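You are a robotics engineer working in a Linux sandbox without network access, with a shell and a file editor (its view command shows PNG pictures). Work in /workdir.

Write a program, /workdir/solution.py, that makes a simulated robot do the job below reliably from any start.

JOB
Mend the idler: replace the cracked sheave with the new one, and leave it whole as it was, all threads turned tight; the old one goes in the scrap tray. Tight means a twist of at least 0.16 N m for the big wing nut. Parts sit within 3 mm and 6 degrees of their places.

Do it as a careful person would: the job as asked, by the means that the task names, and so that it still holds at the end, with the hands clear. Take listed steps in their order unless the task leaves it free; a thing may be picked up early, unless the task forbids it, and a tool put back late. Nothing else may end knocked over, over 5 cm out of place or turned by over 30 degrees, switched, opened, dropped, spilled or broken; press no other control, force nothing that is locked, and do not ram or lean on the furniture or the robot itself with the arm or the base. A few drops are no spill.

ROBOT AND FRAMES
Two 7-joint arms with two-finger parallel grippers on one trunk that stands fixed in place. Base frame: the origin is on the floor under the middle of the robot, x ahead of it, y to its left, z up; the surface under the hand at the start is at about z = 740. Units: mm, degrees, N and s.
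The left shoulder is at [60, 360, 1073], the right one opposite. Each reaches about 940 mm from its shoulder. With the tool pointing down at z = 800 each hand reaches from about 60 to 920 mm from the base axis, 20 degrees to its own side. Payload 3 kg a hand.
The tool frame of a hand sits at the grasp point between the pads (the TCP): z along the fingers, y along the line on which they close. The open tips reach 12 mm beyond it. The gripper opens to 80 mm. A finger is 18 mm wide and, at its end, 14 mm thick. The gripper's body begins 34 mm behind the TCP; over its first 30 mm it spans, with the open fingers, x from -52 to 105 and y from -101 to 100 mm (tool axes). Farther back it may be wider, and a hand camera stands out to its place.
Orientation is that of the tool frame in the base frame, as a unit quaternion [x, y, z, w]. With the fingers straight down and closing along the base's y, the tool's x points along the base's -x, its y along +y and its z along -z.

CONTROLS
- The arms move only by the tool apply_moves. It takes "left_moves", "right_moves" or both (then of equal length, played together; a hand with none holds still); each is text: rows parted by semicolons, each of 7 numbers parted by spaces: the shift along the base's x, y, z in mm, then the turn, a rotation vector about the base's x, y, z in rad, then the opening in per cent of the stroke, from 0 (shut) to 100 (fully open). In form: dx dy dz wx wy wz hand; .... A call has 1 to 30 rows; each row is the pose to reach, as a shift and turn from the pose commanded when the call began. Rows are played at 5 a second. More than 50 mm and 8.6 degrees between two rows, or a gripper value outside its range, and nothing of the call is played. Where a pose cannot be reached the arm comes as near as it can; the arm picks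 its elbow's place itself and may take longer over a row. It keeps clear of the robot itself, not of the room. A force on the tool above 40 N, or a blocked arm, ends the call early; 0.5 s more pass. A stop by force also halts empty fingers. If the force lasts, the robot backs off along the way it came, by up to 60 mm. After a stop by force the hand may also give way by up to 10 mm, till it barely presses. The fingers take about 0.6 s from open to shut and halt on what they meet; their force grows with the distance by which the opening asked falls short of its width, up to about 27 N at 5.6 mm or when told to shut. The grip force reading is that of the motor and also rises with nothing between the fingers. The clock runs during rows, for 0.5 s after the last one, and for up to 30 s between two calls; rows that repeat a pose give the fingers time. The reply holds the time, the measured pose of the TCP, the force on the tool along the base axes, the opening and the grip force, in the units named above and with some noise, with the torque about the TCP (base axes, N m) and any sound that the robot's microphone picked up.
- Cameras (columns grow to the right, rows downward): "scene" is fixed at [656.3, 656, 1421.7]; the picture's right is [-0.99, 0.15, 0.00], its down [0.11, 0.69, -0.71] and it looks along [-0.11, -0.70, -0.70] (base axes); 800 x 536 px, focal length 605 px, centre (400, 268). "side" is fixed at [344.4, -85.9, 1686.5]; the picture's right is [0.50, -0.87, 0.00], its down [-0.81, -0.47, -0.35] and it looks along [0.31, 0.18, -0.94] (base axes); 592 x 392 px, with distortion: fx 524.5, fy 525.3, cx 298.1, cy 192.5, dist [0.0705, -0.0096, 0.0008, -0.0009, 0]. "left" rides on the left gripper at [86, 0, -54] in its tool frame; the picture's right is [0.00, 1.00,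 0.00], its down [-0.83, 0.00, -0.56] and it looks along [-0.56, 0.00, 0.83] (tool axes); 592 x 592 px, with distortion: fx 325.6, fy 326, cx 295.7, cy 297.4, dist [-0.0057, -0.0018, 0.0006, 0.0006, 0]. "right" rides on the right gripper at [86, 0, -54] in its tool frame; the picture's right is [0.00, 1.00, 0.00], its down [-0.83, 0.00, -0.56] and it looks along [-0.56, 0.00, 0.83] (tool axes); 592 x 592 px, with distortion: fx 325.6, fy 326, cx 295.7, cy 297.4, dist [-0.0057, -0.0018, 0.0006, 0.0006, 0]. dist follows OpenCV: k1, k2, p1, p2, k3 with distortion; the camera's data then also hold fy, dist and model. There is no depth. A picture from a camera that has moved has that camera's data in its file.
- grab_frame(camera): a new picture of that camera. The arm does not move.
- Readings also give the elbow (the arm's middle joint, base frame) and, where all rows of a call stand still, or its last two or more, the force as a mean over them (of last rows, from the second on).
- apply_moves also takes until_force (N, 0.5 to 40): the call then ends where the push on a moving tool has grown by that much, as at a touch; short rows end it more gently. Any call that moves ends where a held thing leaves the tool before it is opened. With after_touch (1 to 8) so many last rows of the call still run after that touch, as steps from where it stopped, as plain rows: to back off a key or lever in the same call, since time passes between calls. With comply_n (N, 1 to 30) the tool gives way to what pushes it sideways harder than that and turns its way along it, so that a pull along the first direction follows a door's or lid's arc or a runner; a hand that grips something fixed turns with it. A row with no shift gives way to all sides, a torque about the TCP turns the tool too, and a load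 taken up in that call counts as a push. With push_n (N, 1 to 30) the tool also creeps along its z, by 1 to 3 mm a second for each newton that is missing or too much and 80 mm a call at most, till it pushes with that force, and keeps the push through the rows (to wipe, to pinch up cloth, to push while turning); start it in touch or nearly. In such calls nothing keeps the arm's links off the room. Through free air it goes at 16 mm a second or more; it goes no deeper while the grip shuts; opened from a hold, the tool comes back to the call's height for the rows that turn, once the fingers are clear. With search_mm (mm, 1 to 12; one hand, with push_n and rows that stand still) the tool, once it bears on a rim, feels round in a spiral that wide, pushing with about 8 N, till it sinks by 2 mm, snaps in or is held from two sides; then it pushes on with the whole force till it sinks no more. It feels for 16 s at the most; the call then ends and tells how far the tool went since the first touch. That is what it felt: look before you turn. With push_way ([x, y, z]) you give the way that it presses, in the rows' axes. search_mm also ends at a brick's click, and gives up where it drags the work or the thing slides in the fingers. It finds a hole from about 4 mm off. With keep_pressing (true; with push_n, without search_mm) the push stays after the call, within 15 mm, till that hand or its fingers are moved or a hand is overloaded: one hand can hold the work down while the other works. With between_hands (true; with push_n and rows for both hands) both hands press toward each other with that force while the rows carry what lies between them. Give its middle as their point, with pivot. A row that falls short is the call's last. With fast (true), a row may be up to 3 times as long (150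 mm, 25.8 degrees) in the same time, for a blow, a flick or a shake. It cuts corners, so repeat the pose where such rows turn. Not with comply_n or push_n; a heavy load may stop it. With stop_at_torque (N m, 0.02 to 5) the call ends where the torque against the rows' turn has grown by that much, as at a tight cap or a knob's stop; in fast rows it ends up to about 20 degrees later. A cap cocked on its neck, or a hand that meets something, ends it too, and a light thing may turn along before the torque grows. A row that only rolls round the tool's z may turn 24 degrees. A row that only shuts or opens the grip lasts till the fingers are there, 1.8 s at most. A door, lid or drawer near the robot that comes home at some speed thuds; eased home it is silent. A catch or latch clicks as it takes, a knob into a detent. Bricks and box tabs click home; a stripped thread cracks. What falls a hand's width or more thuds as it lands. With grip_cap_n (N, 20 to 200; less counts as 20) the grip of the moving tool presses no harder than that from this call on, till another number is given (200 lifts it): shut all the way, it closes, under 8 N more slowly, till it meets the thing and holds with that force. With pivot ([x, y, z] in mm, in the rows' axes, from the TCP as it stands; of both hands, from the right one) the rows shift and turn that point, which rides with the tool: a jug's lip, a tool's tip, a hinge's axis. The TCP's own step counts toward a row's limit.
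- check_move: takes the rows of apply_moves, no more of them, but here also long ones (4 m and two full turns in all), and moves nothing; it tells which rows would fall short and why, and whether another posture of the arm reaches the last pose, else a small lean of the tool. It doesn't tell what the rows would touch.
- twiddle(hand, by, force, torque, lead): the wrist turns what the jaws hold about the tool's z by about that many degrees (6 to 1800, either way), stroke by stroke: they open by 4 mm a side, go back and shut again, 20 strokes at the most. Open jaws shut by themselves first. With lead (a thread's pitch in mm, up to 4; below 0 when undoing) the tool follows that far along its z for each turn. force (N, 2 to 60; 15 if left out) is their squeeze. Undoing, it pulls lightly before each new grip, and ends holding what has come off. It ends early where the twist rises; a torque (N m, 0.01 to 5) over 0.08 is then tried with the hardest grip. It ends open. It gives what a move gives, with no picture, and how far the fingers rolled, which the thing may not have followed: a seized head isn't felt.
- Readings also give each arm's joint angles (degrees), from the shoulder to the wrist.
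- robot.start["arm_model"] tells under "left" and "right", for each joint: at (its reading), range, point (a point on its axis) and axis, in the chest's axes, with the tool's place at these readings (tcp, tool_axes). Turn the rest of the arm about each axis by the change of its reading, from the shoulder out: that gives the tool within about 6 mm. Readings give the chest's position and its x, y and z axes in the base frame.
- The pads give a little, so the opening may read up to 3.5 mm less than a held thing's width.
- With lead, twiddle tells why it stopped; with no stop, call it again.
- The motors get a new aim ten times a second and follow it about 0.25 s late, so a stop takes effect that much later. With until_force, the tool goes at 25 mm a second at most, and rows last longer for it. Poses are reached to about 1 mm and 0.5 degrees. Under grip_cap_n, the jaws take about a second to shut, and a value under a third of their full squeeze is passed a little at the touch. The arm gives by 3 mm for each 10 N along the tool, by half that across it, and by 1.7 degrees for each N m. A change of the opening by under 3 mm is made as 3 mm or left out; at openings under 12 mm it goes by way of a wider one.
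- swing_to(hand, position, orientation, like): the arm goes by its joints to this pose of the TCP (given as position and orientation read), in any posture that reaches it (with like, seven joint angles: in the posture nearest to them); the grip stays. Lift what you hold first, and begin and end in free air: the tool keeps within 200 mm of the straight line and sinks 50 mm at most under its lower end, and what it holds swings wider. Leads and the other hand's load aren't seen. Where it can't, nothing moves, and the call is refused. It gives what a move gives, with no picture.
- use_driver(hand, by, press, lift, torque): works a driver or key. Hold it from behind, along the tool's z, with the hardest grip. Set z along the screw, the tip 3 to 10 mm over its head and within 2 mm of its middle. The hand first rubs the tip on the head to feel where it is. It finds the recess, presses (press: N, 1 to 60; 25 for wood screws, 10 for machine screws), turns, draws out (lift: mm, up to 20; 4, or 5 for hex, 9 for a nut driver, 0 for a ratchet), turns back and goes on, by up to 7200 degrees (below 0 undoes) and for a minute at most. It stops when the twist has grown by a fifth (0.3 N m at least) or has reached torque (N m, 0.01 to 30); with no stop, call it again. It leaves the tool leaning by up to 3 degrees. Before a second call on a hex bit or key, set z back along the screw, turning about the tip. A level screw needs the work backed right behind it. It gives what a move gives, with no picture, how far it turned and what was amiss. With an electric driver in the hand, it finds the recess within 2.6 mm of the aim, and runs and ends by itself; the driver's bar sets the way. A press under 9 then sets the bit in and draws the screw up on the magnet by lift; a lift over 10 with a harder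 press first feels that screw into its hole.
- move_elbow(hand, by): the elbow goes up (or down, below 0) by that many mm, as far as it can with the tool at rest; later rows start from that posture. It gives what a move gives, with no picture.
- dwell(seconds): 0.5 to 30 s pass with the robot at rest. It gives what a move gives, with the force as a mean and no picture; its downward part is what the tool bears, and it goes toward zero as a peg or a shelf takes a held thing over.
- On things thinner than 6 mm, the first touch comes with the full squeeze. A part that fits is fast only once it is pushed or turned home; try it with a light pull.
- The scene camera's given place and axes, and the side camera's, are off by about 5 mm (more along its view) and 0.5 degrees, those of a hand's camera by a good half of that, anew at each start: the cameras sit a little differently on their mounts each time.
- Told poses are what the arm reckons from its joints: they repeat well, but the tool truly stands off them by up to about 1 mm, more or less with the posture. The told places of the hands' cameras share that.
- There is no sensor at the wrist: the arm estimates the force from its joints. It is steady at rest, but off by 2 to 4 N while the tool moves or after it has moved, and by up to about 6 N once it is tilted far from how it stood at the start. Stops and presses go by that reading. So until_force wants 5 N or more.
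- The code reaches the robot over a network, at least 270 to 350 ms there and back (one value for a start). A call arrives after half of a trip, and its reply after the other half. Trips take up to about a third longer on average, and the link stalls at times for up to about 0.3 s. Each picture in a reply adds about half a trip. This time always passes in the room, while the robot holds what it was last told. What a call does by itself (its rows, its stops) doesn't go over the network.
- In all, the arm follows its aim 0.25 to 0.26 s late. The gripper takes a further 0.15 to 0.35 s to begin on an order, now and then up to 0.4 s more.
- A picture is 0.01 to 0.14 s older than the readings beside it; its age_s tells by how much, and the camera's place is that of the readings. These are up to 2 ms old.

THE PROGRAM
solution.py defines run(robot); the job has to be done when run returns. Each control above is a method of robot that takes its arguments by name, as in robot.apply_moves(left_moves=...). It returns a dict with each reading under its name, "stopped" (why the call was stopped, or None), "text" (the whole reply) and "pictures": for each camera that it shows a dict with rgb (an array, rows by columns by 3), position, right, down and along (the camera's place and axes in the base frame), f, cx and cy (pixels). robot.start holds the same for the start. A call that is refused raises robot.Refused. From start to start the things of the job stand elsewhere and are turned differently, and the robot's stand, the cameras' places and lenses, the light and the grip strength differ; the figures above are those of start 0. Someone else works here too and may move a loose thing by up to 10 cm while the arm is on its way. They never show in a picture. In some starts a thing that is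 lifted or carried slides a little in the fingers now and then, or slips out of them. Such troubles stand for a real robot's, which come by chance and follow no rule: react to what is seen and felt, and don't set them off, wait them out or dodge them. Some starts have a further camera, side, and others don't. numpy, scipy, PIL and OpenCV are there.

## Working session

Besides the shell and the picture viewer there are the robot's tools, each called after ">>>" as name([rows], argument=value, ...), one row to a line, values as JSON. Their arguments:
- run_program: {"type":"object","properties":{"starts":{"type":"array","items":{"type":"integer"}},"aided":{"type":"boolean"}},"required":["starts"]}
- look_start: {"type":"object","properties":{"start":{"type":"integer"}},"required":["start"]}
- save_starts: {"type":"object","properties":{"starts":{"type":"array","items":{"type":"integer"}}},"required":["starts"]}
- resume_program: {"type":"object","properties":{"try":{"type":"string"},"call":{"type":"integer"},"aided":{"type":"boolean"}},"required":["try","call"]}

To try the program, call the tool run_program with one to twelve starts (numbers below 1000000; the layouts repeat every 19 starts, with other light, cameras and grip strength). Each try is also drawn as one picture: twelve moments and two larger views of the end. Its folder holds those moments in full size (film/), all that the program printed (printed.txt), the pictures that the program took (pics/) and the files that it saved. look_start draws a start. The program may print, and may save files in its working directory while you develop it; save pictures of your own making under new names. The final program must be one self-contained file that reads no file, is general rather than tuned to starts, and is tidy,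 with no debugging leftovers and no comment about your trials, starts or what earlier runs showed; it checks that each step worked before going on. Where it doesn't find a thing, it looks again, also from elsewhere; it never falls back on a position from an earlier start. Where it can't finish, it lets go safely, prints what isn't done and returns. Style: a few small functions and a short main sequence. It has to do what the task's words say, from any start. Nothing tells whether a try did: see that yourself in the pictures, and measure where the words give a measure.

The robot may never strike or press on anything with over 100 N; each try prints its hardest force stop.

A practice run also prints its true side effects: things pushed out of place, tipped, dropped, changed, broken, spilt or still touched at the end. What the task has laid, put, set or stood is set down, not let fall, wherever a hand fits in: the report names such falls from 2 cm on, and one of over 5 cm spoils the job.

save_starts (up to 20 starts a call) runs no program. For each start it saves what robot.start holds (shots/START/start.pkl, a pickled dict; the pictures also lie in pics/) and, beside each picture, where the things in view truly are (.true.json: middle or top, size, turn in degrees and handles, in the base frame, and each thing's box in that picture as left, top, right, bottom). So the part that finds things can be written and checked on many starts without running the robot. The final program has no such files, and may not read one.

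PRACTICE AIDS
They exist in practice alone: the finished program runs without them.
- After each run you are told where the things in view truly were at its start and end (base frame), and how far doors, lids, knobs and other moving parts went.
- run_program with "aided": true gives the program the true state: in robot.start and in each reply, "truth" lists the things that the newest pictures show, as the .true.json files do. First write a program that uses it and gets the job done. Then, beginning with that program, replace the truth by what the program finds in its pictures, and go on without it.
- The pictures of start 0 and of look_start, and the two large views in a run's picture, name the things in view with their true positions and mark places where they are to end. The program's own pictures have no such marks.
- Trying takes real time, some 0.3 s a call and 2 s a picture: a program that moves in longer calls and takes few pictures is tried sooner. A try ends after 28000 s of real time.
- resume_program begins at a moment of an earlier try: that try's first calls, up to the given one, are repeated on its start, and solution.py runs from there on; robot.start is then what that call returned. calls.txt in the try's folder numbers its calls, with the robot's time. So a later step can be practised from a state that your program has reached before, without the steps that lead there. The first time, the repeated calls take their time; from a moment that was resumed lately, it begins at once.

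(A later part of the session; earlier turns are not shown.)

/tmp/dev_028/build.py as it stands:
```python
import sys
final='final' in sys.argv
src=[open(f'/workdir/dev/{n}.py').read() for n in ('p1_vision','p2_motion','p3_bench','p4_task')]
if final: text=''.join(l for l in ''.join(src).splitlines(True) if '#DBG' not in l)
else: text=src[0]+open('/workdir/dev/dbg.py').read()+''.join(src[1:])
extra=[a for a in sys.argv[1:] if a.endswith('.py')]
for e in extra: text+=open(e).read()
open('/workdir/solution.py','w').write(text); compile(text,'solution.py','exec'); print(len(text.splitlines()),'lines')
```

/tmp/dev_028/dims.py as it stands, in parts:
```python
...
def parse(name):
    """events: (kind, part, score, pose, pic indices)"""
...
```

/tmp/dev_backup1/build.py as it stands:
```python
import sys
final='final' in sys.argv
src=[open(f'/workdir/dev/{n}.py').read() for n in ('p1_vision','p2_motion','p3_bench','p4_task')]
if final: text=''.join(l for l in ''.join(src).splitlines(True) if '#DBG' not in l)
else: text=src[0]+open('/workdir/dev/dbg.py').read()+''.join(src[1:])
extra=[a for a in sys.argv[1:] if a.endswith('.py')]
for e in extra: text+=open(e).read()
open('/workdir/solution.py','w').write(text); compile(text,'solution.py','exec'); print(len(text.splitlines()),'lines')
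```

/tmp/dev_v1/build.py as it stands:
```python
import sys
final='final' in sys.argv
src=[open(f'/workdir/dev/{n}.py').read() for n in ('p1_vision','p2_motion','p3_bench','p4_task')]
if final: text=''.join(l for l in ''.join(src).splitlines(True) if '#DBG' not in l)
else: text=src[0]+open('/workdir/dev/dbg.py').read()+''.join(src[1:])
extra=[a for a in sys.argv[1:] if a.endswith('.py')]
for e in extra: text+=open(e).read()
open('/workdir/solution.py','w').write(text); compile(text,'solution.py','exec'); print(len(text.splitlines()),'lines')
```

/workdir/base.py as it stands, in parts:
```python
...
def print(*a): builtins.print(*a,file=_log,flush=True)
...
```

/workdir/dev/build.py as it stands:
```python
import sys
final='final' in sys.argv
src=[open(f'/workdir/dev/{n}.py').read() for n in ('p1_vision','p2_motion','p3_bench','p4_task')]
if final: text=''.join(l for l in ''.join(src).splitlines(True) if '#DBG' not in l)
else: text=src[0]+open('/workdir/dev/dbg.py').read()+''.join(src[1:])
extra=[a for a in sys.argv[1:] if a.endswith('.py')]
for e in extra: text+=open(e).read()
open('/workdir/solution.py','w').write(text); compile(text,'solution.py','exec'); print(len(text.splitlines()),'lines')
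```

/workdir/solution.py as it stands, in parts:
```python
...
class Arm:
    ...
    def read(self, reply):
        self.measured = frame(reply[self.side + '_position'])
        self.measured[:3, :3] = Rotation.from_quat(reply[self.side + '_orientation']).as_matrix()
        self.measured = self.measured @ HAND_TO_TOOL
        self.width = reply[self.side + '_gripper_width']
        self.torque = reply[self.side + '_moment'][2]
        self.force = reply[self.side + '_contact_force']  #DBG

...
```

```bash
cd /workdir; sed -n '330,470p' runs/040_start13/log.txt | cut -c1-230
```

```text
  go r t505 [564.0 -80.0 779.0 y-0.0 t0.0,0.0] -> [563.7 -80.4 778.9 y-0.0 t-0.3,0.0] w 21.0 E [ 283 -264 1291] F [0.5, -1.3, 0.4] Mz 0.15  
  go r t508 [564.0 -80.0 751.0 y-0.0 t0.0,0.0] -> [564.1 -79.6 754.1 y-0.0 t-0.3,0.0] w 21.0 E [ 294 -256 1276] F [0.7, -2.5, 0.2] Mz 0.11 {'until_force': 6} stopped in row 10 (right hand): the force on the tool changed by as much
  go r t510 [564.1 -79.6 862.0 y-0.0 t-0.3,0.0] -> [563.4 -80.7 862.0 y-0.0 t-0.3,0.0] w 39.0 E [ 241 -282 1333] F [0.2, -1.1, 0.2] Mz -0.18  
== scrap the cracked sheave
  go r t514 [480.0 -430.0 1040.0 y-0.0 t0.0,0.0] -> [479.4 -430.6 1040.1 y-0.1 t0.2,-0.0] w 79.6 E [  34 -369 1398] F [3.2, -0.5, -0.7] Mz 0.01  
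  go l t517 [673.1 213.5 890.0 y-0.0 t0.0,0.0] -> [672.8 214.3 890.3 y-0.1 t-0.1,0.0] w 80.0 E [ 270  307 1318] F [0.4, 1.4, -1.6] Mz -0.07  
  pic 55 l [672.4 214.9 889.9 y-0.1 t-0.1,0.1]
  go l t520 [673.1 293.5 890.0 y-0.0 t-0.0,-0.0] -> [673.2 290.7 889.4 y-0.1 t-0.1,0.0] w 80.0 E [ 267  331 1324] F [-0.6, 1.4, -1.5] Mz 0.03  
  pic 56 l [673.0 291.3 889.6 y-0.1 t-0.1,0.1]
find scrap tray 0.84 [649.3 254.9 739.4 y89.9 t0.0,0.0] err [-0.75 -0.13 -0.56] tyaw -90.0 ttilt 0 
  go l t524 [722.8 -41.7 890.0 y0.0 t-0.0,0.0] -> [722.8 -40.8 890.4 y0.1 t-0.1,-0.0] w 80.0 E [ 322  205 1190] F [0.5, 1.8, -1.3] Mz 0.0  
  pic 57 l [722.2 -40.3 889.9 y0.1 t0.0,0.0]
  go l t527 [728.8 34.6 890.0 y0.0 t0.0,0.0] -> [730.2 32.9 890.5 y0.1 t0.0,-0.1] w 80.0 E [ 319  235 1228] F [0.7, 0.6, -2.0] Mz -0.11  
  pic 58 l [729.5 32.8 890.2 y0.0 t0.0,0.0]
find idler 0.68 [713.5 13.0 739.5 y-117.6 t0.0,0.0] err [ 0.26 -0.51 -0.52] tyaw -117.0 ttilt 0 
idler 0.68 [713.3 12.9 740.0 y-117.8 t0.0,0.0] err [ 0.04 -0.52  0.  ] tyaw -117.0 ttilt 0
on stud cracked sheave 0.71 [-0.1 0.2 24.0 y-0.0 t0.5,-0.5]
easiest [713.3 12.9 785.0 y0.0 t-0.6,-0.2] intrusion -2.7
grip cracked sheave [713.3 12.9 785.0 y0.0 t-0.6,-0.2] True
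  go l t533 [712.8 12.7 830.0 y0.0 t-0.6,-0.2] -> [713.5 13.6 829.8 y0.1 t-0.7,-0.3] w 71.0 E [ 324  223 1209] F [0.6, 0.5, -0.5] Mz -0.03  
  pic 59 l [712.8 14.0 829.5 y0.1 t-0.6,-0.3]
pick cracked sheave 0.62 [713.5 13.2 764.0 y-117.9 t-0.6,-0.2] err [-0.6   0.15 -0.03] tyaw -117.0 ttilt 0
  go l t535 [713.0 13.0 809.0 y0.0 t-0.6,-0.2] -> [713.4 12.5 810.0 y0.1 t-0.7,-0.3] w 71.0 E [ 327  220 1197] F [1.2, 0.5, -1.3] Mz 0.13  
  go l t538 [713.3 13.1 785.0 y0.0 t-0.6,-0.2] -> [714.0 13.0 785.6 y0.1 t-0.7,-0.3] w 71.0 E [ 333  218 1182] F [1.7, 0.7, -1.3] Mz 0.08 {'until_force': 8} 
  go l t540 [713.3 13.1 785.0 y0.0 t-0.6,-0.2] -> [714.0 13.0 785.8 y-0.2 t-0.7,-0.3] w 53.1 E [ 333  218 1182] F [1.6, 0.6, -1.5] Mz 0.02  
  go l t542 [713.3 13.1 862.0 y0.0 t-0.6,-0.2] -> [713.7 13.2 863.0 y-0.2 t-0.6,-0.3] w 52.9 E [ 317  226 1224] F [0.7, 1.4, -1.5] Mz -0.1  
  go l t544 [674.3 254.8 862.0 y-0.1 t-0.0,0.0] -> [674.7 254.7 863.5 y-0.3 t-0.1,-0.3] w 52.9 E [ 281  320 1310] F [-0.2, 0.8, -0.7] Mz -0.06  
  pic 60 l [674.3 255.0 862.3 y-0.3 t0.1,-0.2]
tray 0.78
easiest [648.6 254.5 765.0 y-0.1 t-0.0,0.0] intrusion -3.0
set down cracked sheave [648.6 254.5 765.0 y-0.1 t-0.0,0.0]
  go l t547 [648.6 254.5 790.0 y-0.1 t-0.0,0.0] -> [649.0 254.0 790.7 y-0.3 t-0.3,0.3] w 52.9 E [ 302  316 1287] F [0.3, 0.1, -0.3] Mz 0.12  
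  go l t550 [648.6 254.5 762.0 y-0.1 t-0.0,0.0] -> [649.5 254.0 766.3 y-0.2 t-0.5,0.0] w 52.9 E [ 313  313 1274] F [1.1, 0.2, -0.4] Mz 0.07 {'until_force': 6} stopped in row 10 (left hand): the force on the tool changed by as much
  go l t552 [649.5 254.0 862.0 y-0.2 t-0.5,0.0] -> [648.5 254.4 862.3 y-0.2 t-0.5,0.0] w 71.0 E [ 266  321 1324] F [-0.3, 0.4, -2.3] Mz -0.08  
== scrap the cracked sheave
  go l t553 [674.3 214.9 890.0 y0.0 t0.0,-0.0] -> [673.7 215.2 889.3 y0.3 t0.2,-0.1] w 71.0 E [ 272  309 1316] F [0.4, 0.3, -2.2] Mz -0.06  
  pic 61 l [673.0 215.2 889.0 y0.2 t0.2,0.0]
  go l t555 [674.3 294.9 890.0 y-0.0 t0.0,0.0] -> [675.0 294.7 890.7 y-0.2 t0.0,0.3] w 71.0 E [ 268  334 1324] F [0.5, 1.6, -0.4] Mz -0.07  
  pic 62 l [674.6 294.9 890.2 y-0.3 t0.1,0.3]
find scrap tray 0.84 [649.0 254.9 739.3 y90.1 t0.0,0.0] err [-1.04 -0.14 -0.66] tyaw -90.0 ttilt 0 
  go l t558 [673.6 214.5 890.0 y0.0 t-0.0,-0.0] -> [674.1 214.6 890.5 y-0.1 t-0.1,-0.3] w 71.0 E [ 271  310 1317] F [0.1, 1.1, -2.0] Mz -0.14  
  pic 63 l [673.5 214.7 890.3 y-0.1 t-0.0,-0.1]
  go l t560 [673.6 294.5 890.0 y0.0 t0.0,0.0] -> [673.5 293.7 890.0 y0.3 t-0.1,-0.1] w 71.0 E [ 266  335 1323] F [0.4, 0.2, -1.0] Mz 0.06  
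  pic 64 l [673.8 293.9 890.0 y0.3 t0.0,-0.1]
find cracked sheave 0.86 [649.2 254.0 743.7 y-0.0 t-0.7,0.2] err [-64.93 241.01 -20.32] tyaw -117.0 ttilt 0 
== fit the new sheave
  go l t564 [560.0 230.0 1040.0 y-0.0 t0.0,0.0] -> [560.2 230.2 1040.5 y-0.1 t0.1,-0.0] w 80.0 E [ 122  343 1393] F [0.4, -0.4, -1.5] Mz -0.06  
  pic 65 l [559.8 230.5 1039.9 y-0.1 t0.2,0.1]
  go l t566 [480.0 430.0 1040.0 y-0.0 t0.0,0.0] -> [480.7 430.0 1040.1 y-0.1 t-0.2,-0.1] w 80.0 E [  31  377 1398] F [-0.7, 0.0, -1.2] Mz -0.02  
  go r t569 [560.0 -230.0 1040.0 y-0.0 t0.0,0.0] -> [559.4 -230.0 1039.9 y-0.1 t0.3,-0.0] w 79.6 E [ 121 -342 1392] F [-0.1, -1.4, 0.7] Mz 0.08  
  pic 66 r [559.5 -230.1 1040.0 y-0.1 t0.3,0.1]
  hint new sheave 0.70 [672.9 -230.0 740.0 y-0.0 t0.0,0.0]
  go r t572 [697.9 -270.0 890.0 y0.0 t-0.0,-0.0] -> [697.8 -270.7 889.1 y-0.1 t0.3,-0.0] w 79.6 E [ 284 -337 1308] F [1.2, 0.5, -1.5] Mz 0.03  
  pic 67 r [697.9 -270.6 889.8 y-0.1 t-0.1,0.2]
  go r t574 [697.9 -190.0 890.0 y0.0 t-0.0,-0.0] -> [697.7 -190.0 890.0 y-0.1 t-0.2,0.2] w 79.6 E [ 290 -310 1298] F [1.6, -1.2, -2.2] Mz -0.04  
  pic 68 r [697.4 -189.7 890.2 y-0.1 t-0.1,0.2]
find new sheave 0.93 [667.6 -230.2 750.0 y-0.0 t-0.6,0.2] err [ 0.5   0.86 -0.03] tyaw -51.0 ttilt 0 
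easiest [667.4 -230.1 771.0 y-0.0 t-0.6,0.2] intrusion -8.9
grip new sheave [667.4 -230.1 771.0 y-0.0 t-0.6,0.2] True
  go r t579 [666.9 -230.0 816.0 y-0.0 t-0.6,0.2] -> [667.3 -229.7 816.0 y0.5 t-0.7,-0.2] w 70.6 E [ 301 -320 1290] F [-0.2, -1.5, -0.2] Mz 0.02  
  pic 69 r [667.8 -229.3 816.1 y0.4 t-0.6,-0.2]
pick new sheave 0.91 [668.0 -229.7 750.0 y0.0 t-0.6,0.2] err [ 0.95  1.28 -0.02] tyaw -51.0 ttilt 0
  go r t580 [667.6 -229.6 795.0 y0.0 t-0.6,0.2] -> [666.9 -230.4 795.3 y-0.1 t-0.5,0.2] w 70.6 E [ 310 -317 1279] F [0.8, -2.1, -0.4] Mz 0.21  
  go r t583 [667.8 -229.7 771.0 y0.0 t-0.6,0.2] -> [667.3 -230.5 770.7 y-0.1 t-0.5,0.2] w 70.6 E [ 320 -314 1264] F [1.0, -2.0, 0.6] Mz 0.25 {'until_force': 8} 
  go r t585 [667.8 -229.7 771.0 y0.0 t-0.6,0.2] -> [667.3 -230.5 770.8 y-0.1 t-0.5,0.2] w 52.0 E [ 320 -315 1265] F [0.8, -2.0, 0.6] Mz 0.22  
  go r t587 [667.8 -229.7 862.0 y0.0 t-0.6,0.2] -> [667.9 -230.1 861.9 y-0.1 t-0.5,0.2] w 52.0 E [ 279 -322 1311] F [0.9, -0.3, -3.2] Mz 0.07  
easiest [713.3 12.9 785.0 y-0.0 t0.0,0.0] intrusion -2.8
  go r t589 [738.3 12.9 862.0 y0.0 t-0.0,-0.0] -> [737.6 12.6 862.1 y-0.2 t0.1,0.2] w 52.0 E [ 336 -219 1177] F [1.0, 0.7, -1.6] Mz 0.1  
  pic 70 r [738.1 12.6 861.8 y-0.2 t0.3,0.1]
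idler 0.69 [713.8 14.1 740.0 y-117.0 t0.0,0.0] err [0.83 0.52 0.  ] tyaw -117.0 ttilt 0
in hand new sheave 0.59 [0.3 0.1 -20.9 y-0.0 t-0.2,-0.3] | free 0.59 [0.7 0.2 -21.1 y-0.0 t-0.6,-0.4] | was [-0.0 -0.0 -21.0 y-0.0 t0.0,0.0] err [ 71.24 243.72  90.95] tyaw -51.0 ttilt 0
  go r t591 [713.6 14.1 842.9 y-0.0 t0.2,0.3] -> [713.8 13.4 842.7 y-0.2 t0.1,-0.0] w 52.0 E [ 328 -221 1198] F [0.4, -1.9, 0.2] Mz 0.07  
  pic 71 r [713.6 13.6 842.6 y-0.2 t0.3,0.1]
in hand new sheave 0.65 [0.2 0.1 -20.8 y-0.0 t-0.2,-0.4] | free 0.65 [0.5 0.2 -21.0 y-0.0 t-0.4,-0.4] | was [0.3 0.1 -20.9 y-0.0 t-0.2,-0.3] err [ 46.68 244.69  71.82] tyaw -51.0 ttilt 0
  go r t593 [713.7 14.1 842.8 y0.0 t0.2,0.4] -> [713.9 14.2 843.7 y0.3 t0.2,0.5] w 52.0 E [ 328 -220 1196] F [1.8, -1.5, -0.4] Mz 0.03  
  go r t598 [713.7 14.1 782.8 y0.0 t0.2,0.4] -> [713.7 14.0 791.1 y0.3 t0.2,0.5] w 51.8 E [ 337 -215 1167] F [1.9, -0.6, -2.0] Mz 0.21 {'until_force': 6} stopped in row 20 (right hand): the force on the tool changed by as much as 
  go r t599 [713.7 14.0 782.8 y0.3 t0.2,0.5] -> [713.7 14.0 791.1 y0.3 t0.2,0.5] w 51.8 E [ 337 -215 1167] F [2.5, -0.4, -1.9] Mz 0.19 {'until_force': 6} stopped in row 3 (right hand): the force on the tool changed by as much as w
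  go r t605 [713.7 14.0 791.1 y0.3 t0.2,0.5] -> [713.0 13.7 790.9 y0.3 t-0.3,-0.1] w 51.8 E [ 336 -216 1172] F [1.6, 0.0, 0.5] Mz 0.03 {'push_n': 8, 'search_mm': 2.5} stopped in row 2 (right hand): it sank and bears again, or is h
  go r t606 [713.0 13.7 782.8 y0.3 t-0.3,-0.1] -> [713.3 13.9 790.9 y0.3 t-0.5,-0.1] w 51.8 E [ 336 -216 1170] F [0.7, -0.7, 0.4] Mz -0.01 {'until_force': 6} stopped in row 3 (right hand): the force on the tool changed by as much 
  go r t608 [713.3 13.9 782.8 y0.3 t-0.5,-0.1] -> [713.3 13.9 790.9 y0.3 t-0.5,-0.1] w 51.8 E [ 336 -216 1170] F [0.7, -0.6, 0.3] Mz -0.02 {'until_force': 6} stopped in row 3 (right hand): the force on the tool changed by as much 
  go r t614 [713.3 13.9 790.9 y0.3 t-0.5,-0.1] -> [712.8 13.5 791.0 y0.5 t-0.8,-0.6] w 51.8 E [ 336 -216 1174] F [2.0, 0.4, -1.4] Mz 0.08 {'push_n': 8, 'search_mm': 2.5} stopped in row 2 (right hand): it sank and bears again, or i
  go r t615 [712.8 13.5 782.8 y0.5 t-0.8,-0.6] -> [712.8 13.5 790.9 y0.5 t-0.8,-0.6] w 51.8 E [ 336 -216 1174] F [1.6, -0.8, -1.0] Mz 0.03 {'until_force': 6} stopped in row 3 (right hand): the force on the tool changed by as much 
  go r t616 [712.8 13.5 782.8 y0.5 t-0.8,-0.6] -> [713.0 13.5 790.9 y0.5 t-0.8,-0.6] w 51.8 E [ 336 -215 1173] F [-0.3, -1.5, -0.4] Mz 0.01 {'until_force': 6} stopped in row 3 (right hand): the force on the tool changed by as much
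  go r t622 [713.0 13.5 790.9 y0.5 t-0.8,-0.6] -> [712.8 13.6 790.9 y-0.1 t-1.0,-0.3] w 51.8 E [ 335 -216 1174] F [2.1, -0.9, 0.1] Mz 0.12 {'push_n': 8, 'search_mm': 2.5} stopped in row 2 (right hand): it sank and bears again, or 
  go r t624 [712.8 13.6 782.8 y-0.1 t-1.0,-0.3] -> [712.8 13.7 790.9 y-0.1 t-1.0,-0.3] w 51.8 E [ 335 -216 1174] F [2.2, -1.0, -0.3] Mz 0.14 {'until_force': 6} stopped in row 3 (right hand): the force on the tool changed by as muc
  go r t625 [712.8 13.7 782.8 y-0.1 t-1.0,-0.3] -> [713.2 13.8 790.8 y-0.1 t-1.0,-0.3] w 51.8 E [ 335 -216 1173] F [2.9, -1.2, -0.3] Mz 0.1 {'until_force': 6} stopped in row 3 (right hand): the force on the tool changed by as much
  go r t630 [713.2 13.8 790.8 y-0.1 t-1.0,-0.3] -> [712.6 13.4 790.9 y0.1 t-1.4,-0.8] w 51.8 E [ 335 -215 1176] F [2.0, 0.4, 0.2] Mz 0.05 {'push_n': 8, 'search_mm': 2.5} stopped in row 2 (right hand): it sank and bears again, or i
SETBACK the new sheave does not go on to the stud
== fit the new sheave
  go r t633 [712.6 13.4 862.0 y0.1 t-1.4,-0.8] -> [712.0 13.5 862.1 y0.1 t-1.4,-0.8] w 51.8 E [ 321 -224 1214] F [2.9, -0.7, -1.6] Mz 0.07  
  pic 72 r [712.2 13.7 861.7 y0.1 t-1.3,-0.7]
easiest [593.9 -162.1 760.8 y-0.0 t0.2,-0.0] intrusion -12.7
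set down new sheave [593.9 -162.1 760.8 y-0.0 t0.2,-0.0]
  go r t637 [593.9 -162.1 785.8 y-0.0 t0.2,-0.0] -> [593.8 -162.1 785.8 y-0.1 t-0.1,0.0] w 51.8 E [ 285 -288 1299] F [1.2, -0.8, -0.9] Mz 0.05  
  go r t639 [593.9 -162.1 757.8 y-0.0 t0.2,-0.0] -> [594.7 -161.9 769.2 y-0.1 t-0.1,0.0] w 51.8 E [ 293 -285 1289] F [3.5, -0.4, -0.5] Mz 0.18 {'until_force': 6} stopped in row 8 (right hand): the force on the tool changed by as m
  go r t642 [594.7 -161.9 862.0 y-0.1 t-0.1,0.0] -> [594.2 -162.5 861.8 y-0.1 t0.2,-0.1] w 69.8 E [ 244 -302 1335] F [-0.3, -0.9, -1.7] Mz 0.02  
  go r t645 [480.0 -430.0 1040.0 y-0.0 t0.0,0.0] -> [479.1 -431.2 1039.9 y0.1 t0.2,-0.2] w 79.6 E [  33 -371 1397] F [-0.5, -0.1, -0.7] Mz 0.16  
  go l t649 [606.5 -189.5 890.0 y-0.0 t0.0,0.0] -> [606.4 -190.1 890.6 y-0.1 t-0.1,-0.3] w 80.0 E [ 288  156 1186] F [0.0, 1.8, -0.2] Mz 0.0  
  pic 73 l [605.9 -189.7 889.3 y-0.1 t-0.1,-0.1]
  go l t651 [619.0 -122.0 890.0 y0.0 t0.0,-0.0] -> [619.0 -123.4 891.3 y-0.2 t-0.3,0.1] w 80.0 E [ 288  193 1234] F [0.4, 0.3, -1.2] Mz -0.08  
  pic 74 l [619.0 -122.5 890.4 y-0.1 t-0.1,-0.0]
find new sheave 0.93 [594.0 -163.2 740.7 y0.0 t-0.4,0.0] err [-73.07  67.84  -9.33] tyaw -51.0 ttilt 0 
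easiest [594.0 -163.2 761.0 y-0.0 t0.0,0.0] intrusion -13.0
grip new sheave [594.0 -163.2 761.0 y-0.0 t0.0,0.0] True
  go l t656 [594.0 -163.2 806.0 y-0.0 t0.0,0.0] -> [594.9 -162.9 806.5 y0.3 t-0.2,-0.1] w 71.0 E [ 295  161 1183] F [-0.7, 1.2, -1.3] Mz 0.04  
  pic 75 l [594.5 -162.6 806.1 y0.3 t-0.1,-0.1]
pick new sheave 0.90 [594.1 -162.9 740.0 y-0.0 t0.0,0.0] err [-72.87  68.09 -10.  ] tyaw -51.0 ttilt 0
  go l t657 [594.1 -162.9 785.0 y-0.0 t-0.0,0.0] -> [594.5 -163.3 785.7 y-0.1 t0.2,-0.3] w 71.0 E [ 298  159 1170] F [-0.2, 1.0, -1.4] Mz 0.07  
  go l t660 [594.1 -162.9 761.0 y-0.0 t-0.0,0.0] -> [593.8 -163.9 761.2 y-0.2 t0.2,-0.3] w 71.0 E [ 301  155 1153] F [0.6, 0.1, -2.3] Mz 0.09 {'until_force': 8} 
  go l t662 [594.1 -162.9 761.0 y-0.0 t-0.0,0.0] -> [594.0 -163.8 761.5 y-0.1 t0.2,-0.3] w 52.0 E [ 301  155 1153] F [0.6, 0.1, -2.0] Mz 0.08  
  go l t664 [594.1 -162.9 862.0 y-0.0 t-0.0,0.0] -> [594.4 -163.4 862.3 y-0.1 t0.2,-0.3] w 52.0 E [ 287  169 1211] F [-0.5, 1.2, -1.5] Mz -0.04  
easiest [713.8 14.1 785.0 y-0.0 t0.0,0.0] intrusion -2.8
  go l t666 [738.8 14.1 862.0 y-0.0 t-0.0,0.0] -> [739.0 13.3 861.9 y-0.3 t0.3,0.2] w 52.0 E [ 337  237 1193] F [-0.7, 1.1, -1.7] Mz 0.04  
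  pic 76 l [738.5 14.0 861.8 y-0.3 t0.3,0.2]
idler 0.59 [712.9 13.0 740.0 y-117.6 t0.0,0.0] err [-0.26 -0.54  0.  ] tyaw -117.0 ttilt 0
in hand new sheave 0.55 [0.4 0.0 -20.9 y0.0 t-0.7,-0.0] | free 0.56 [0.9 -0.1 -21.2 y-0.0 t-1.4,0.1] | was [-0.0 0.0 -21.0 y0.0 t0.0,-0.0] err [ 71.75 244.98  90.88] tyaw -51.0 ttilt 0
  go l t668 [712.8 13.0 842.9 y-0.0 t0.7,-0.0] -> [713.4 12.7 843.6 y0.2 t0.7,0.0] w 52.0 E [ 330  238 1211] F [-0.4, 0.5, -2.7] Mz 0.08  
  pic 77 l [713.2 13.1 843.2 y0.3 t0.8,0.1]
in hand new sheave 0.62 [0.5 -0.0 -20.9 y-0.0 t-0.9,0.2] | free 0.63 [0.9 -0.0 -21.1 y-0.0 t-1.4,0.3] | was [0.4 0.0 -20.9 y0.0 t-0.7,-0.0] err [ 46.39 244.02  72.29] tyaw -51.0 ttilt 0
  go l t670 [712.8 12.9 842.9 y-0.0 t0.9,-0.2] -> [713.3 12.5 843.2 y-0.2 t0.6,-0.5] w 52.0 E [ 330  237 1210] F [-0.5, 0.7, -2.9] Mz 0.0  
  go l t675 [712.8 12.9 782.9 y-0.0 t0.9,-0.2] -> [713.4 12.6 785.2 y-0.2 t0.5,-0.5] w 52.0 E [ 341  230 1178] F [1.1, 1.0, -0.9] Mz 0.07 {'until_force': 6} stopped in row 20 (left hand): the force on the tool changed by as much a
  go l t677 [713.4 12.6 862.0 y-0.2 t0.5,-0.5] -> [712.9 12.7 861.5 y-0.2 t0.5,-0.5] w 71.0 E [ 325  237 1219] F [0.3, 1.4, -0.5] Mz 0.0  
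== fit the new sheave
  go l t678 [722.0 -43.0 890.0 y-0.0 t0.0,-0.0] -> [721.1 -42.6 890.1 y-0.1 t0.2,0.1] w 71.0 E [ 328  214 1189] F [0.8, 1.6, -1.9] Mz -0.02  
  pic 78 l [720.3 -42.8 889.6 y-0.2 t0.3,0.3]
  go l t681 [727.7 33.5 890.0 y0.0 t0.0,-0.0] -> [728.8 32.5 890.8 y0.1 t0.0,-0.3] w 71.0 E [ 325  248 1228] F [0.3, 2.0, -0.4] Mz -0.04  
  pic 79 l [728.3 32.4 890.2 y0.1 t0.1,-0.3]
find idler 0.68 [713.1 12.8 739.4 y-117.4 t0.0,0.0] err [-0.01 -0.77 -0.61] tyaw -117.0 ttilt 0 
idler 0.67 [712.8 12.8 740.0 y-117.3 t0.0,0.0] err [-0.3  -0.72  0.  ] tyaw -117.0 ttilt 0
on stud new sheave 0.78 [0.1 0.5 24.0 y-0.0 t0.1,-0.7]
== fit the spacer
  go l t686 [589.0 -120.0 890.0 y-0.0 t-0.0,-0.0] -> [590.7 -118.9 889.9 y0.3 t0.1,0.1] w 71.0 E [ 274  196 1257] F [1.0, 1.3, -0.2] Mz -0.08  
  pic 80 l [589.8 -118.4 889.5 y0.2 t0.2,0.2]
  go l t688 [589.0 -40.0 890.0 y-0.0 t0.0,0.0] -> [589.5 -39.9 890.8 y-0.2 t-0.2,-0.2] w 71.0 E [ 261  232 1296] F [0.8, 1.1, -2.3] Mz -0.09  
  pic 81 l [588.7 -39.6 890.3 y-0.3 t-0.2,-0.2]
find spacer 0.88 [563.9 -80.3 739.6 y0.0 t-0.3,-0.8] err [-149.15  -93.34  -42.38] tyaw -116.0 ttilt 0 
easiest [563.9 -80.3 754.0 y-0.0 t0.0,0.0] intrusion -6.0
grip spacer [563.9 -80.3 754.0 y-0.0 t0.0,0.0] True
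  go l t693 [563.9 -80.3 799.0 y-0.0 t0.0,0.0] -> [565.1 -81.2 799.1 y-0.0 t-0.1,0.2] w 39.0 E [ 283  197 1248] F [-0.3, 1.0, -0.9] Mz -0.02  
  pic 82 l [564.3 -80.9 798.7 y-0.0 t-0.0,0.3]
pick spacer 0.81 [563.6 -80.4 740.0 y0.0 t0.0,0.0] err [-149.37  -93.44  -42.  ] tyaw -116.0 ttilt 0
```

```bash
cd /workdir; grep -n -B6 'fell short' runs/040_start3/log.txt | cut -c1-230; cat dev/x2.py; cat dev/dbg.py
```

```text
427-grip new sheave [813.1 -79.4 761.0 y10.0 t0.0,0.0] False
428-easiest [813.1 -79.4 769.3 y15.0 t0.0,0.0] intrusion -6.3
429-drag new sheave [813.1 -79.4 769.3 y15.0 t0.0,0.0] shift [-30.   -51.96   0.  ]
430-  go r t635 [777.2 -66.1 890.0 y-0.4 t0.3,0.3] -> [778.0 -65.9 889.6 y-0.3 t0.3,0.3] w 0.0 E [ 345 -247 1184] F [1.9, -1.7, 0.2] Mz 0.21  
431-  go r t638 [813.1 -79.4 784.3 y15.0 t0.0,0.0] -> [811.9 -79.2 784.0 y15.2 t-0.1,-0.4] w 0.0 E [ 366 -248 1050] F [1.1, -0.9, -0.3] Mz 0.12  
432-  go r t640 [813.1 -79.4 759.0 y15.0 t0.0,0.0] -> [811.1 -79.6 773.0 y15.2 t-0.1,-0.5] w 0.0 E [ 364 -247 1030] F [1.6, -0.2, -0.1] Mz 0.07 {'until_force': 5} 
433:SETBACK the right hand fell short
--
442-grip new sheave [813.1 -79.5 761.0 y10.0 t0.0,0.0] False
443-easiest [813.1 -79.5 769.3 y15.0 t0.0,0.0] intrusion -6.3
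444-drag new sheave [813.1 -79.5 769.3 y15.0 t0.0,0.0] shift [-56.38  20.52   0.  ]
445-  go r t655 [776.5 -65.4 890.5 y-0.4 t0.2,-0.1] -> [777.2 -65.2 890.4 y-0.3 t0.1,-0.1] w 0.0 E [ 341 -241 1188] F [2.2, -0.3, 0.7] Mz 0.19  
446-  go r t658 [813.1 -79.5 784.3 y15.0 t0.0,0.0] -> [812.4 -79.5 784.9 y15.1 t-0.1,-0.0] w 0.0 E [ 364 -247 1038] F [0.3, 0.5, 1.7] Mz -0.04  
447-  go r t660 [813.1 -79.5 759.0 y15.0 t0.0,0.0] -> [811.9 -80.3 773.4 y15.1 t-0.2,-0.1] w 0.0 E [ 364 -247 1033] F [2.2, -0.7, 0.8] Mz 0.09 {'until_force': 5} 
448:SETBACK the right hand fell short
--
457-grip new sheave [813.3 -79.5 761.0 y10.0 t0.0,0.0] False
458-easiest [813.3 -79.5 769.3 y-15.0 t0.0,0.0] intrusion -0.1
459-drag new sheave [813.3 -79.5 769.3 y-15.0 t0.0,0.0] shift [-56.38 -20.52   0.  ]
460-  go r t674 [776.5 -64.1 889.9 y0.2 t0.1,0.3] -> [777.2 -64.0 889.6 y0.2 t0.1,0.3] w 0.0 E [ 342 -240 1187] F [1.8, 0.3, -0.6] Mz 0.06  
461-  go r t676 [813.3 -79.5 784.3 y-15.0 t0.0,0.0] -> [812.5 -80.1 784.6 y-15.1 t-0.1,0.0] w 0.0 E [ 364 -246 1039] F [0.9, 0.4, 3.1] Mz 0.12  
462-  go r t678 [813.3 -79.5 759.0 y-15.0 t0.0,0.0] -> [812.2 -80.1 779.2 y-15.1 t-0.1,0.0] w 0.0 E [ 363 -247 1029] F [0.6, 0.8, 3.1] Mz 0.03 {'until_force': 5} 
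463:SETBACK the right hand fell short

# practice only: let carried parts fall at random moments
_rng = None; _fuse = [None]; _drops = [0]
_lift0, _run0 = lift, run
P_DROP, MAX_DROPS = 0.55, 5
def lift(bench, arm, part, held):
    _fuse[0] = int(_rng.integers(4, 18)) if _drops[0] < MAX_DROPS and _rng.random() < P_DROP else None
    _lift0(bench, arm, part, held)
class _Robot:
    def __init__(self, robot): self.r = robot; self.start = robot.start; self.Refused = robot.Refused
    def __getattr__(self, name): return getattr(self.r, name)
    def apply_moves(self, **k):
        key = [n for n in k if n.endswith('_moves')][0]; rows = k[key].split(';')
        if len(k) > 1 or float(rows[0].split()[-1]) > 0: _fuse[0] = None
        if _fuse[0] is not None:
            if _fuse[0] < len(rows):
                n = _fuse[0]; _fuse[0] = None; _drops[0] += 1
                rows = rows[:n + 3]; last = rows[-1]
                rows = rows[:n] + [' '.join(r.split()[:6] + ['100']) for r in rows[n:] + [last] * 3] + [last] * 6
                log('DROP at row', n)
                reply = dict(self.r.apply_moves(**{key: ';'.join(rows[:30])})); reply['stopped'] = 'left the tool'
                return reply
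            _fuse[0] -= len(rows) + 2; _fuse[0] = max(_fuse[0], 0)
        return self.r.apply_moves(**k)
def run(robot):
    global _rng
    _rng = np.random.default_rng(int(robot.start['pictures']['left']['rgb'].sum()))
    _run0(_Robot(robot))


import builtins, pickle, time, traceback  #DBG
np.set_printoptions(precision=2, suppress=True, linewidth=250)
_log = open('log.txt', 'w'); _truth = {}; _shots = []
def log(*a): builtins.print(*a, file=_log, flush=True)
def show(p):
    if p is None: return 'None'
    return '[%.1f %.1f %.1f y%.1f t%.1f,%.1f]' % (*p[:3, 3], yaw_of(p), *np.degrees(np.arcsin(np.clip(p[:2, 2], -1, 1)))) + ('DOWN' if p[2, 2] < 0 else '')
def extras(reply): return [l for l in reply['text'].split('\n') if not l.startswith(('left', 'right', 'chest', 'time_s', 'stopped')) and l.strip()]
_names = {'idler': 'idler foot', 'new sheave': 'sheave', 'spacer': 'idler spacer', 'cable guard': 'yellow cable guard', 'wing nut': 'big wing nut'}
def note_picture(arm, reply, view):
    _truth.update({t['name']: t for t in reply.get('truth', []) or [] if 'centre' in t})
    _shots.append(dict(side=arm.side, told=view.told, correction=arm.correction, width=arm.width, truth=dict(_truth)))
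    log('  pic', len(_shots) - 1, arm.side[0], show(arm.pose))
    pickle.dump(_shots, open('shots.pkl', 'wb'))
def truth_of(part, pose):
    t = _truth.get(_names.get(part.name, part.name))
    if t is None or pose is None: return ''
    return 'err %s tyaw %s ttilt %s' % (apply(pose, {'idler': (22, 0, 38), 'scrap tray': (0, 0, 15)}.get(part.name, part.middle)) - t['centre'], t['yaw'], t['tilt'])
```

```bash
cd /workdir; ls runs/040_start13; ls runs/040_start13/pics | sed -n '1,400p' | grep png | sed -n '68,80p'; cat sheet.py | head -30
```

```text
calls.txt
film
film.png
log.txt
pics
printed.txt
shots.pkl
solution.py
313_left.png
315_left.png
318_left.png
321_right.png
323_right.png
325_right.png
328_right.png
335_right.png
337_right.png
354_right.png
361_left.png
363_left.png
366_left.png
import cv2,numpy as np,sys,os
def sheet(files,name,cols=3,sc=1.0,crop=None):
    ims=[]
    for f in files:
        im=cv2.imread(f) if isinstance(f,str) else f
        if crop: im=im[crop[1]:crop[3],crop[0]:crop[2]]
        im=cv2.resize(im,None,fx=sc,fy=sc,interpolation=cv2.INTER_AREA if sc<1 else cv2.INTER_CUBIC)
        if isinstance(f,str): cv2.putText(im,os.path.basename(f)[:-4],(5,20),0,0.6,(0,0,255),2)
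        ims.append(im)
    H=max(i.shape[0] for i in ims);W=max(i.shape[1] for i in ims)
    ims=[np.pad(i,((0,H-i.shape[0]),(0,W-i.shape[1]),(0,0))) for i in ims]
    while len(ims)%cols: ims.append(np.zeros_like(ims[0]))
    cv2.imwrite(name,np.vstack([np.hstack(ims[i:i+cols]) for i in range(0,len(ims),cols)]))
if __name__=='__main__':
    crop=None; a=sys.argv[1:]
    if ',' in a[0]: crop=[int(x) for x in a.pop(0).split(',')]
    sheet(a[2:],'v/a.png',int(a[0]),float(a[1]),crop)
```

```bash
cd /workdir; P=runs/040_start13/pics; python3 sheet.py 3 0.8 $P/323_right.png $P/328_right.png $P/335_right.png $P/337_right.png $P/354_right.png $P/363_left.png; cat runs/040_start13/printed.txt | cut -c1-250
```

```text
unscrew the wing nut: the wing nut slipped; trying again
take off the wing nut: the wing nut slipped; trying again
take off the cable guard: the cable guard slipped; trying again
take off the cable guard: the cable guard had to be drawn clear first; trying again
take off the cable guard: the cable guard slipped; trying again
take off the cable guard: the cable guard is not where it was; trying again
take off the cable guard: the cable guard slipped; trying again
take off the cable guard: the cable guard had to be drawn clear first; trying again
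fit the new sheave: the new sheave does not go on to the stud; trying again
The wing nut bears a twist of 0.78 N m.
The idler is mended.
```

View /workdir/v/a.png

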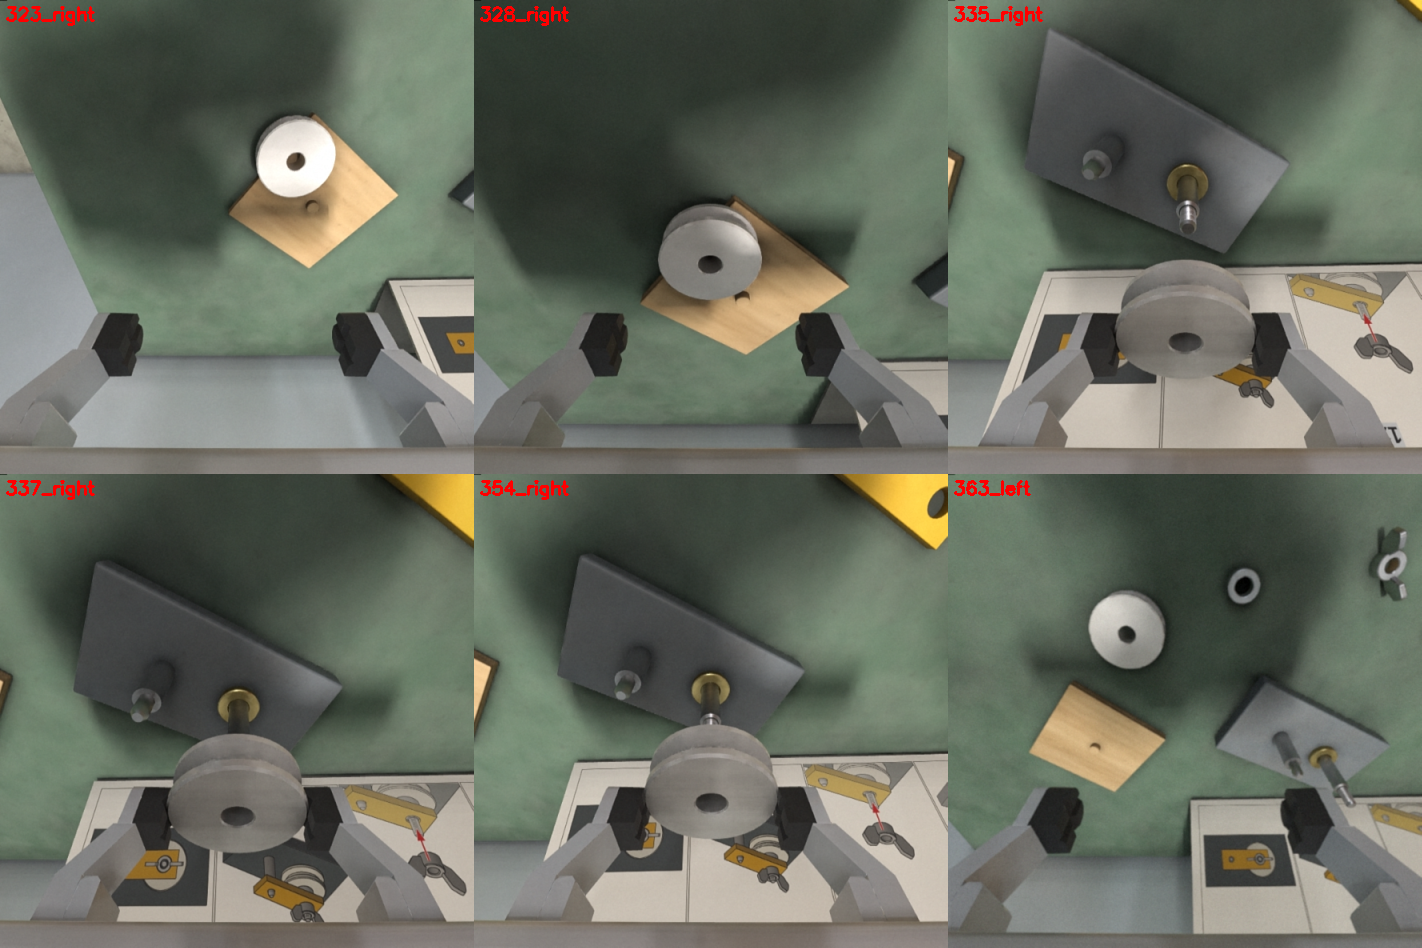

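```bash
cd /workdir; python3 dev/build.py final; wc solution.py; grep -n 'DBG\|log(\|truth\|open(\|pickle\|_rng' solution.py; awk 'length > 120' solution.py | wc -l; python3 -m pyflakes solution.py 2>&1 | head; python3 -c "
import ast,sys; t=ast.parse(open('solution.py').read()); print([ (n.name,n.end_lineno-n.lineno+1) for n in ast.walk(t) if isinstance(n,ast.FunctionDef) and n.end_lineno-n.lineno>20])"; cp solution.py /tmp/sol_041.py
```

```text
1166 lines
 1166  7055 53623 solution.py
205:        self.light = np.log(smooth[..., 1])
206:        tint = blur(np.log(smooth[..., ::2]) - self.light[..., None], 1.0)
0
python3.13: No module named pyflakes
[('fit', 28), ('insert', 23), ('go', 25)]
```

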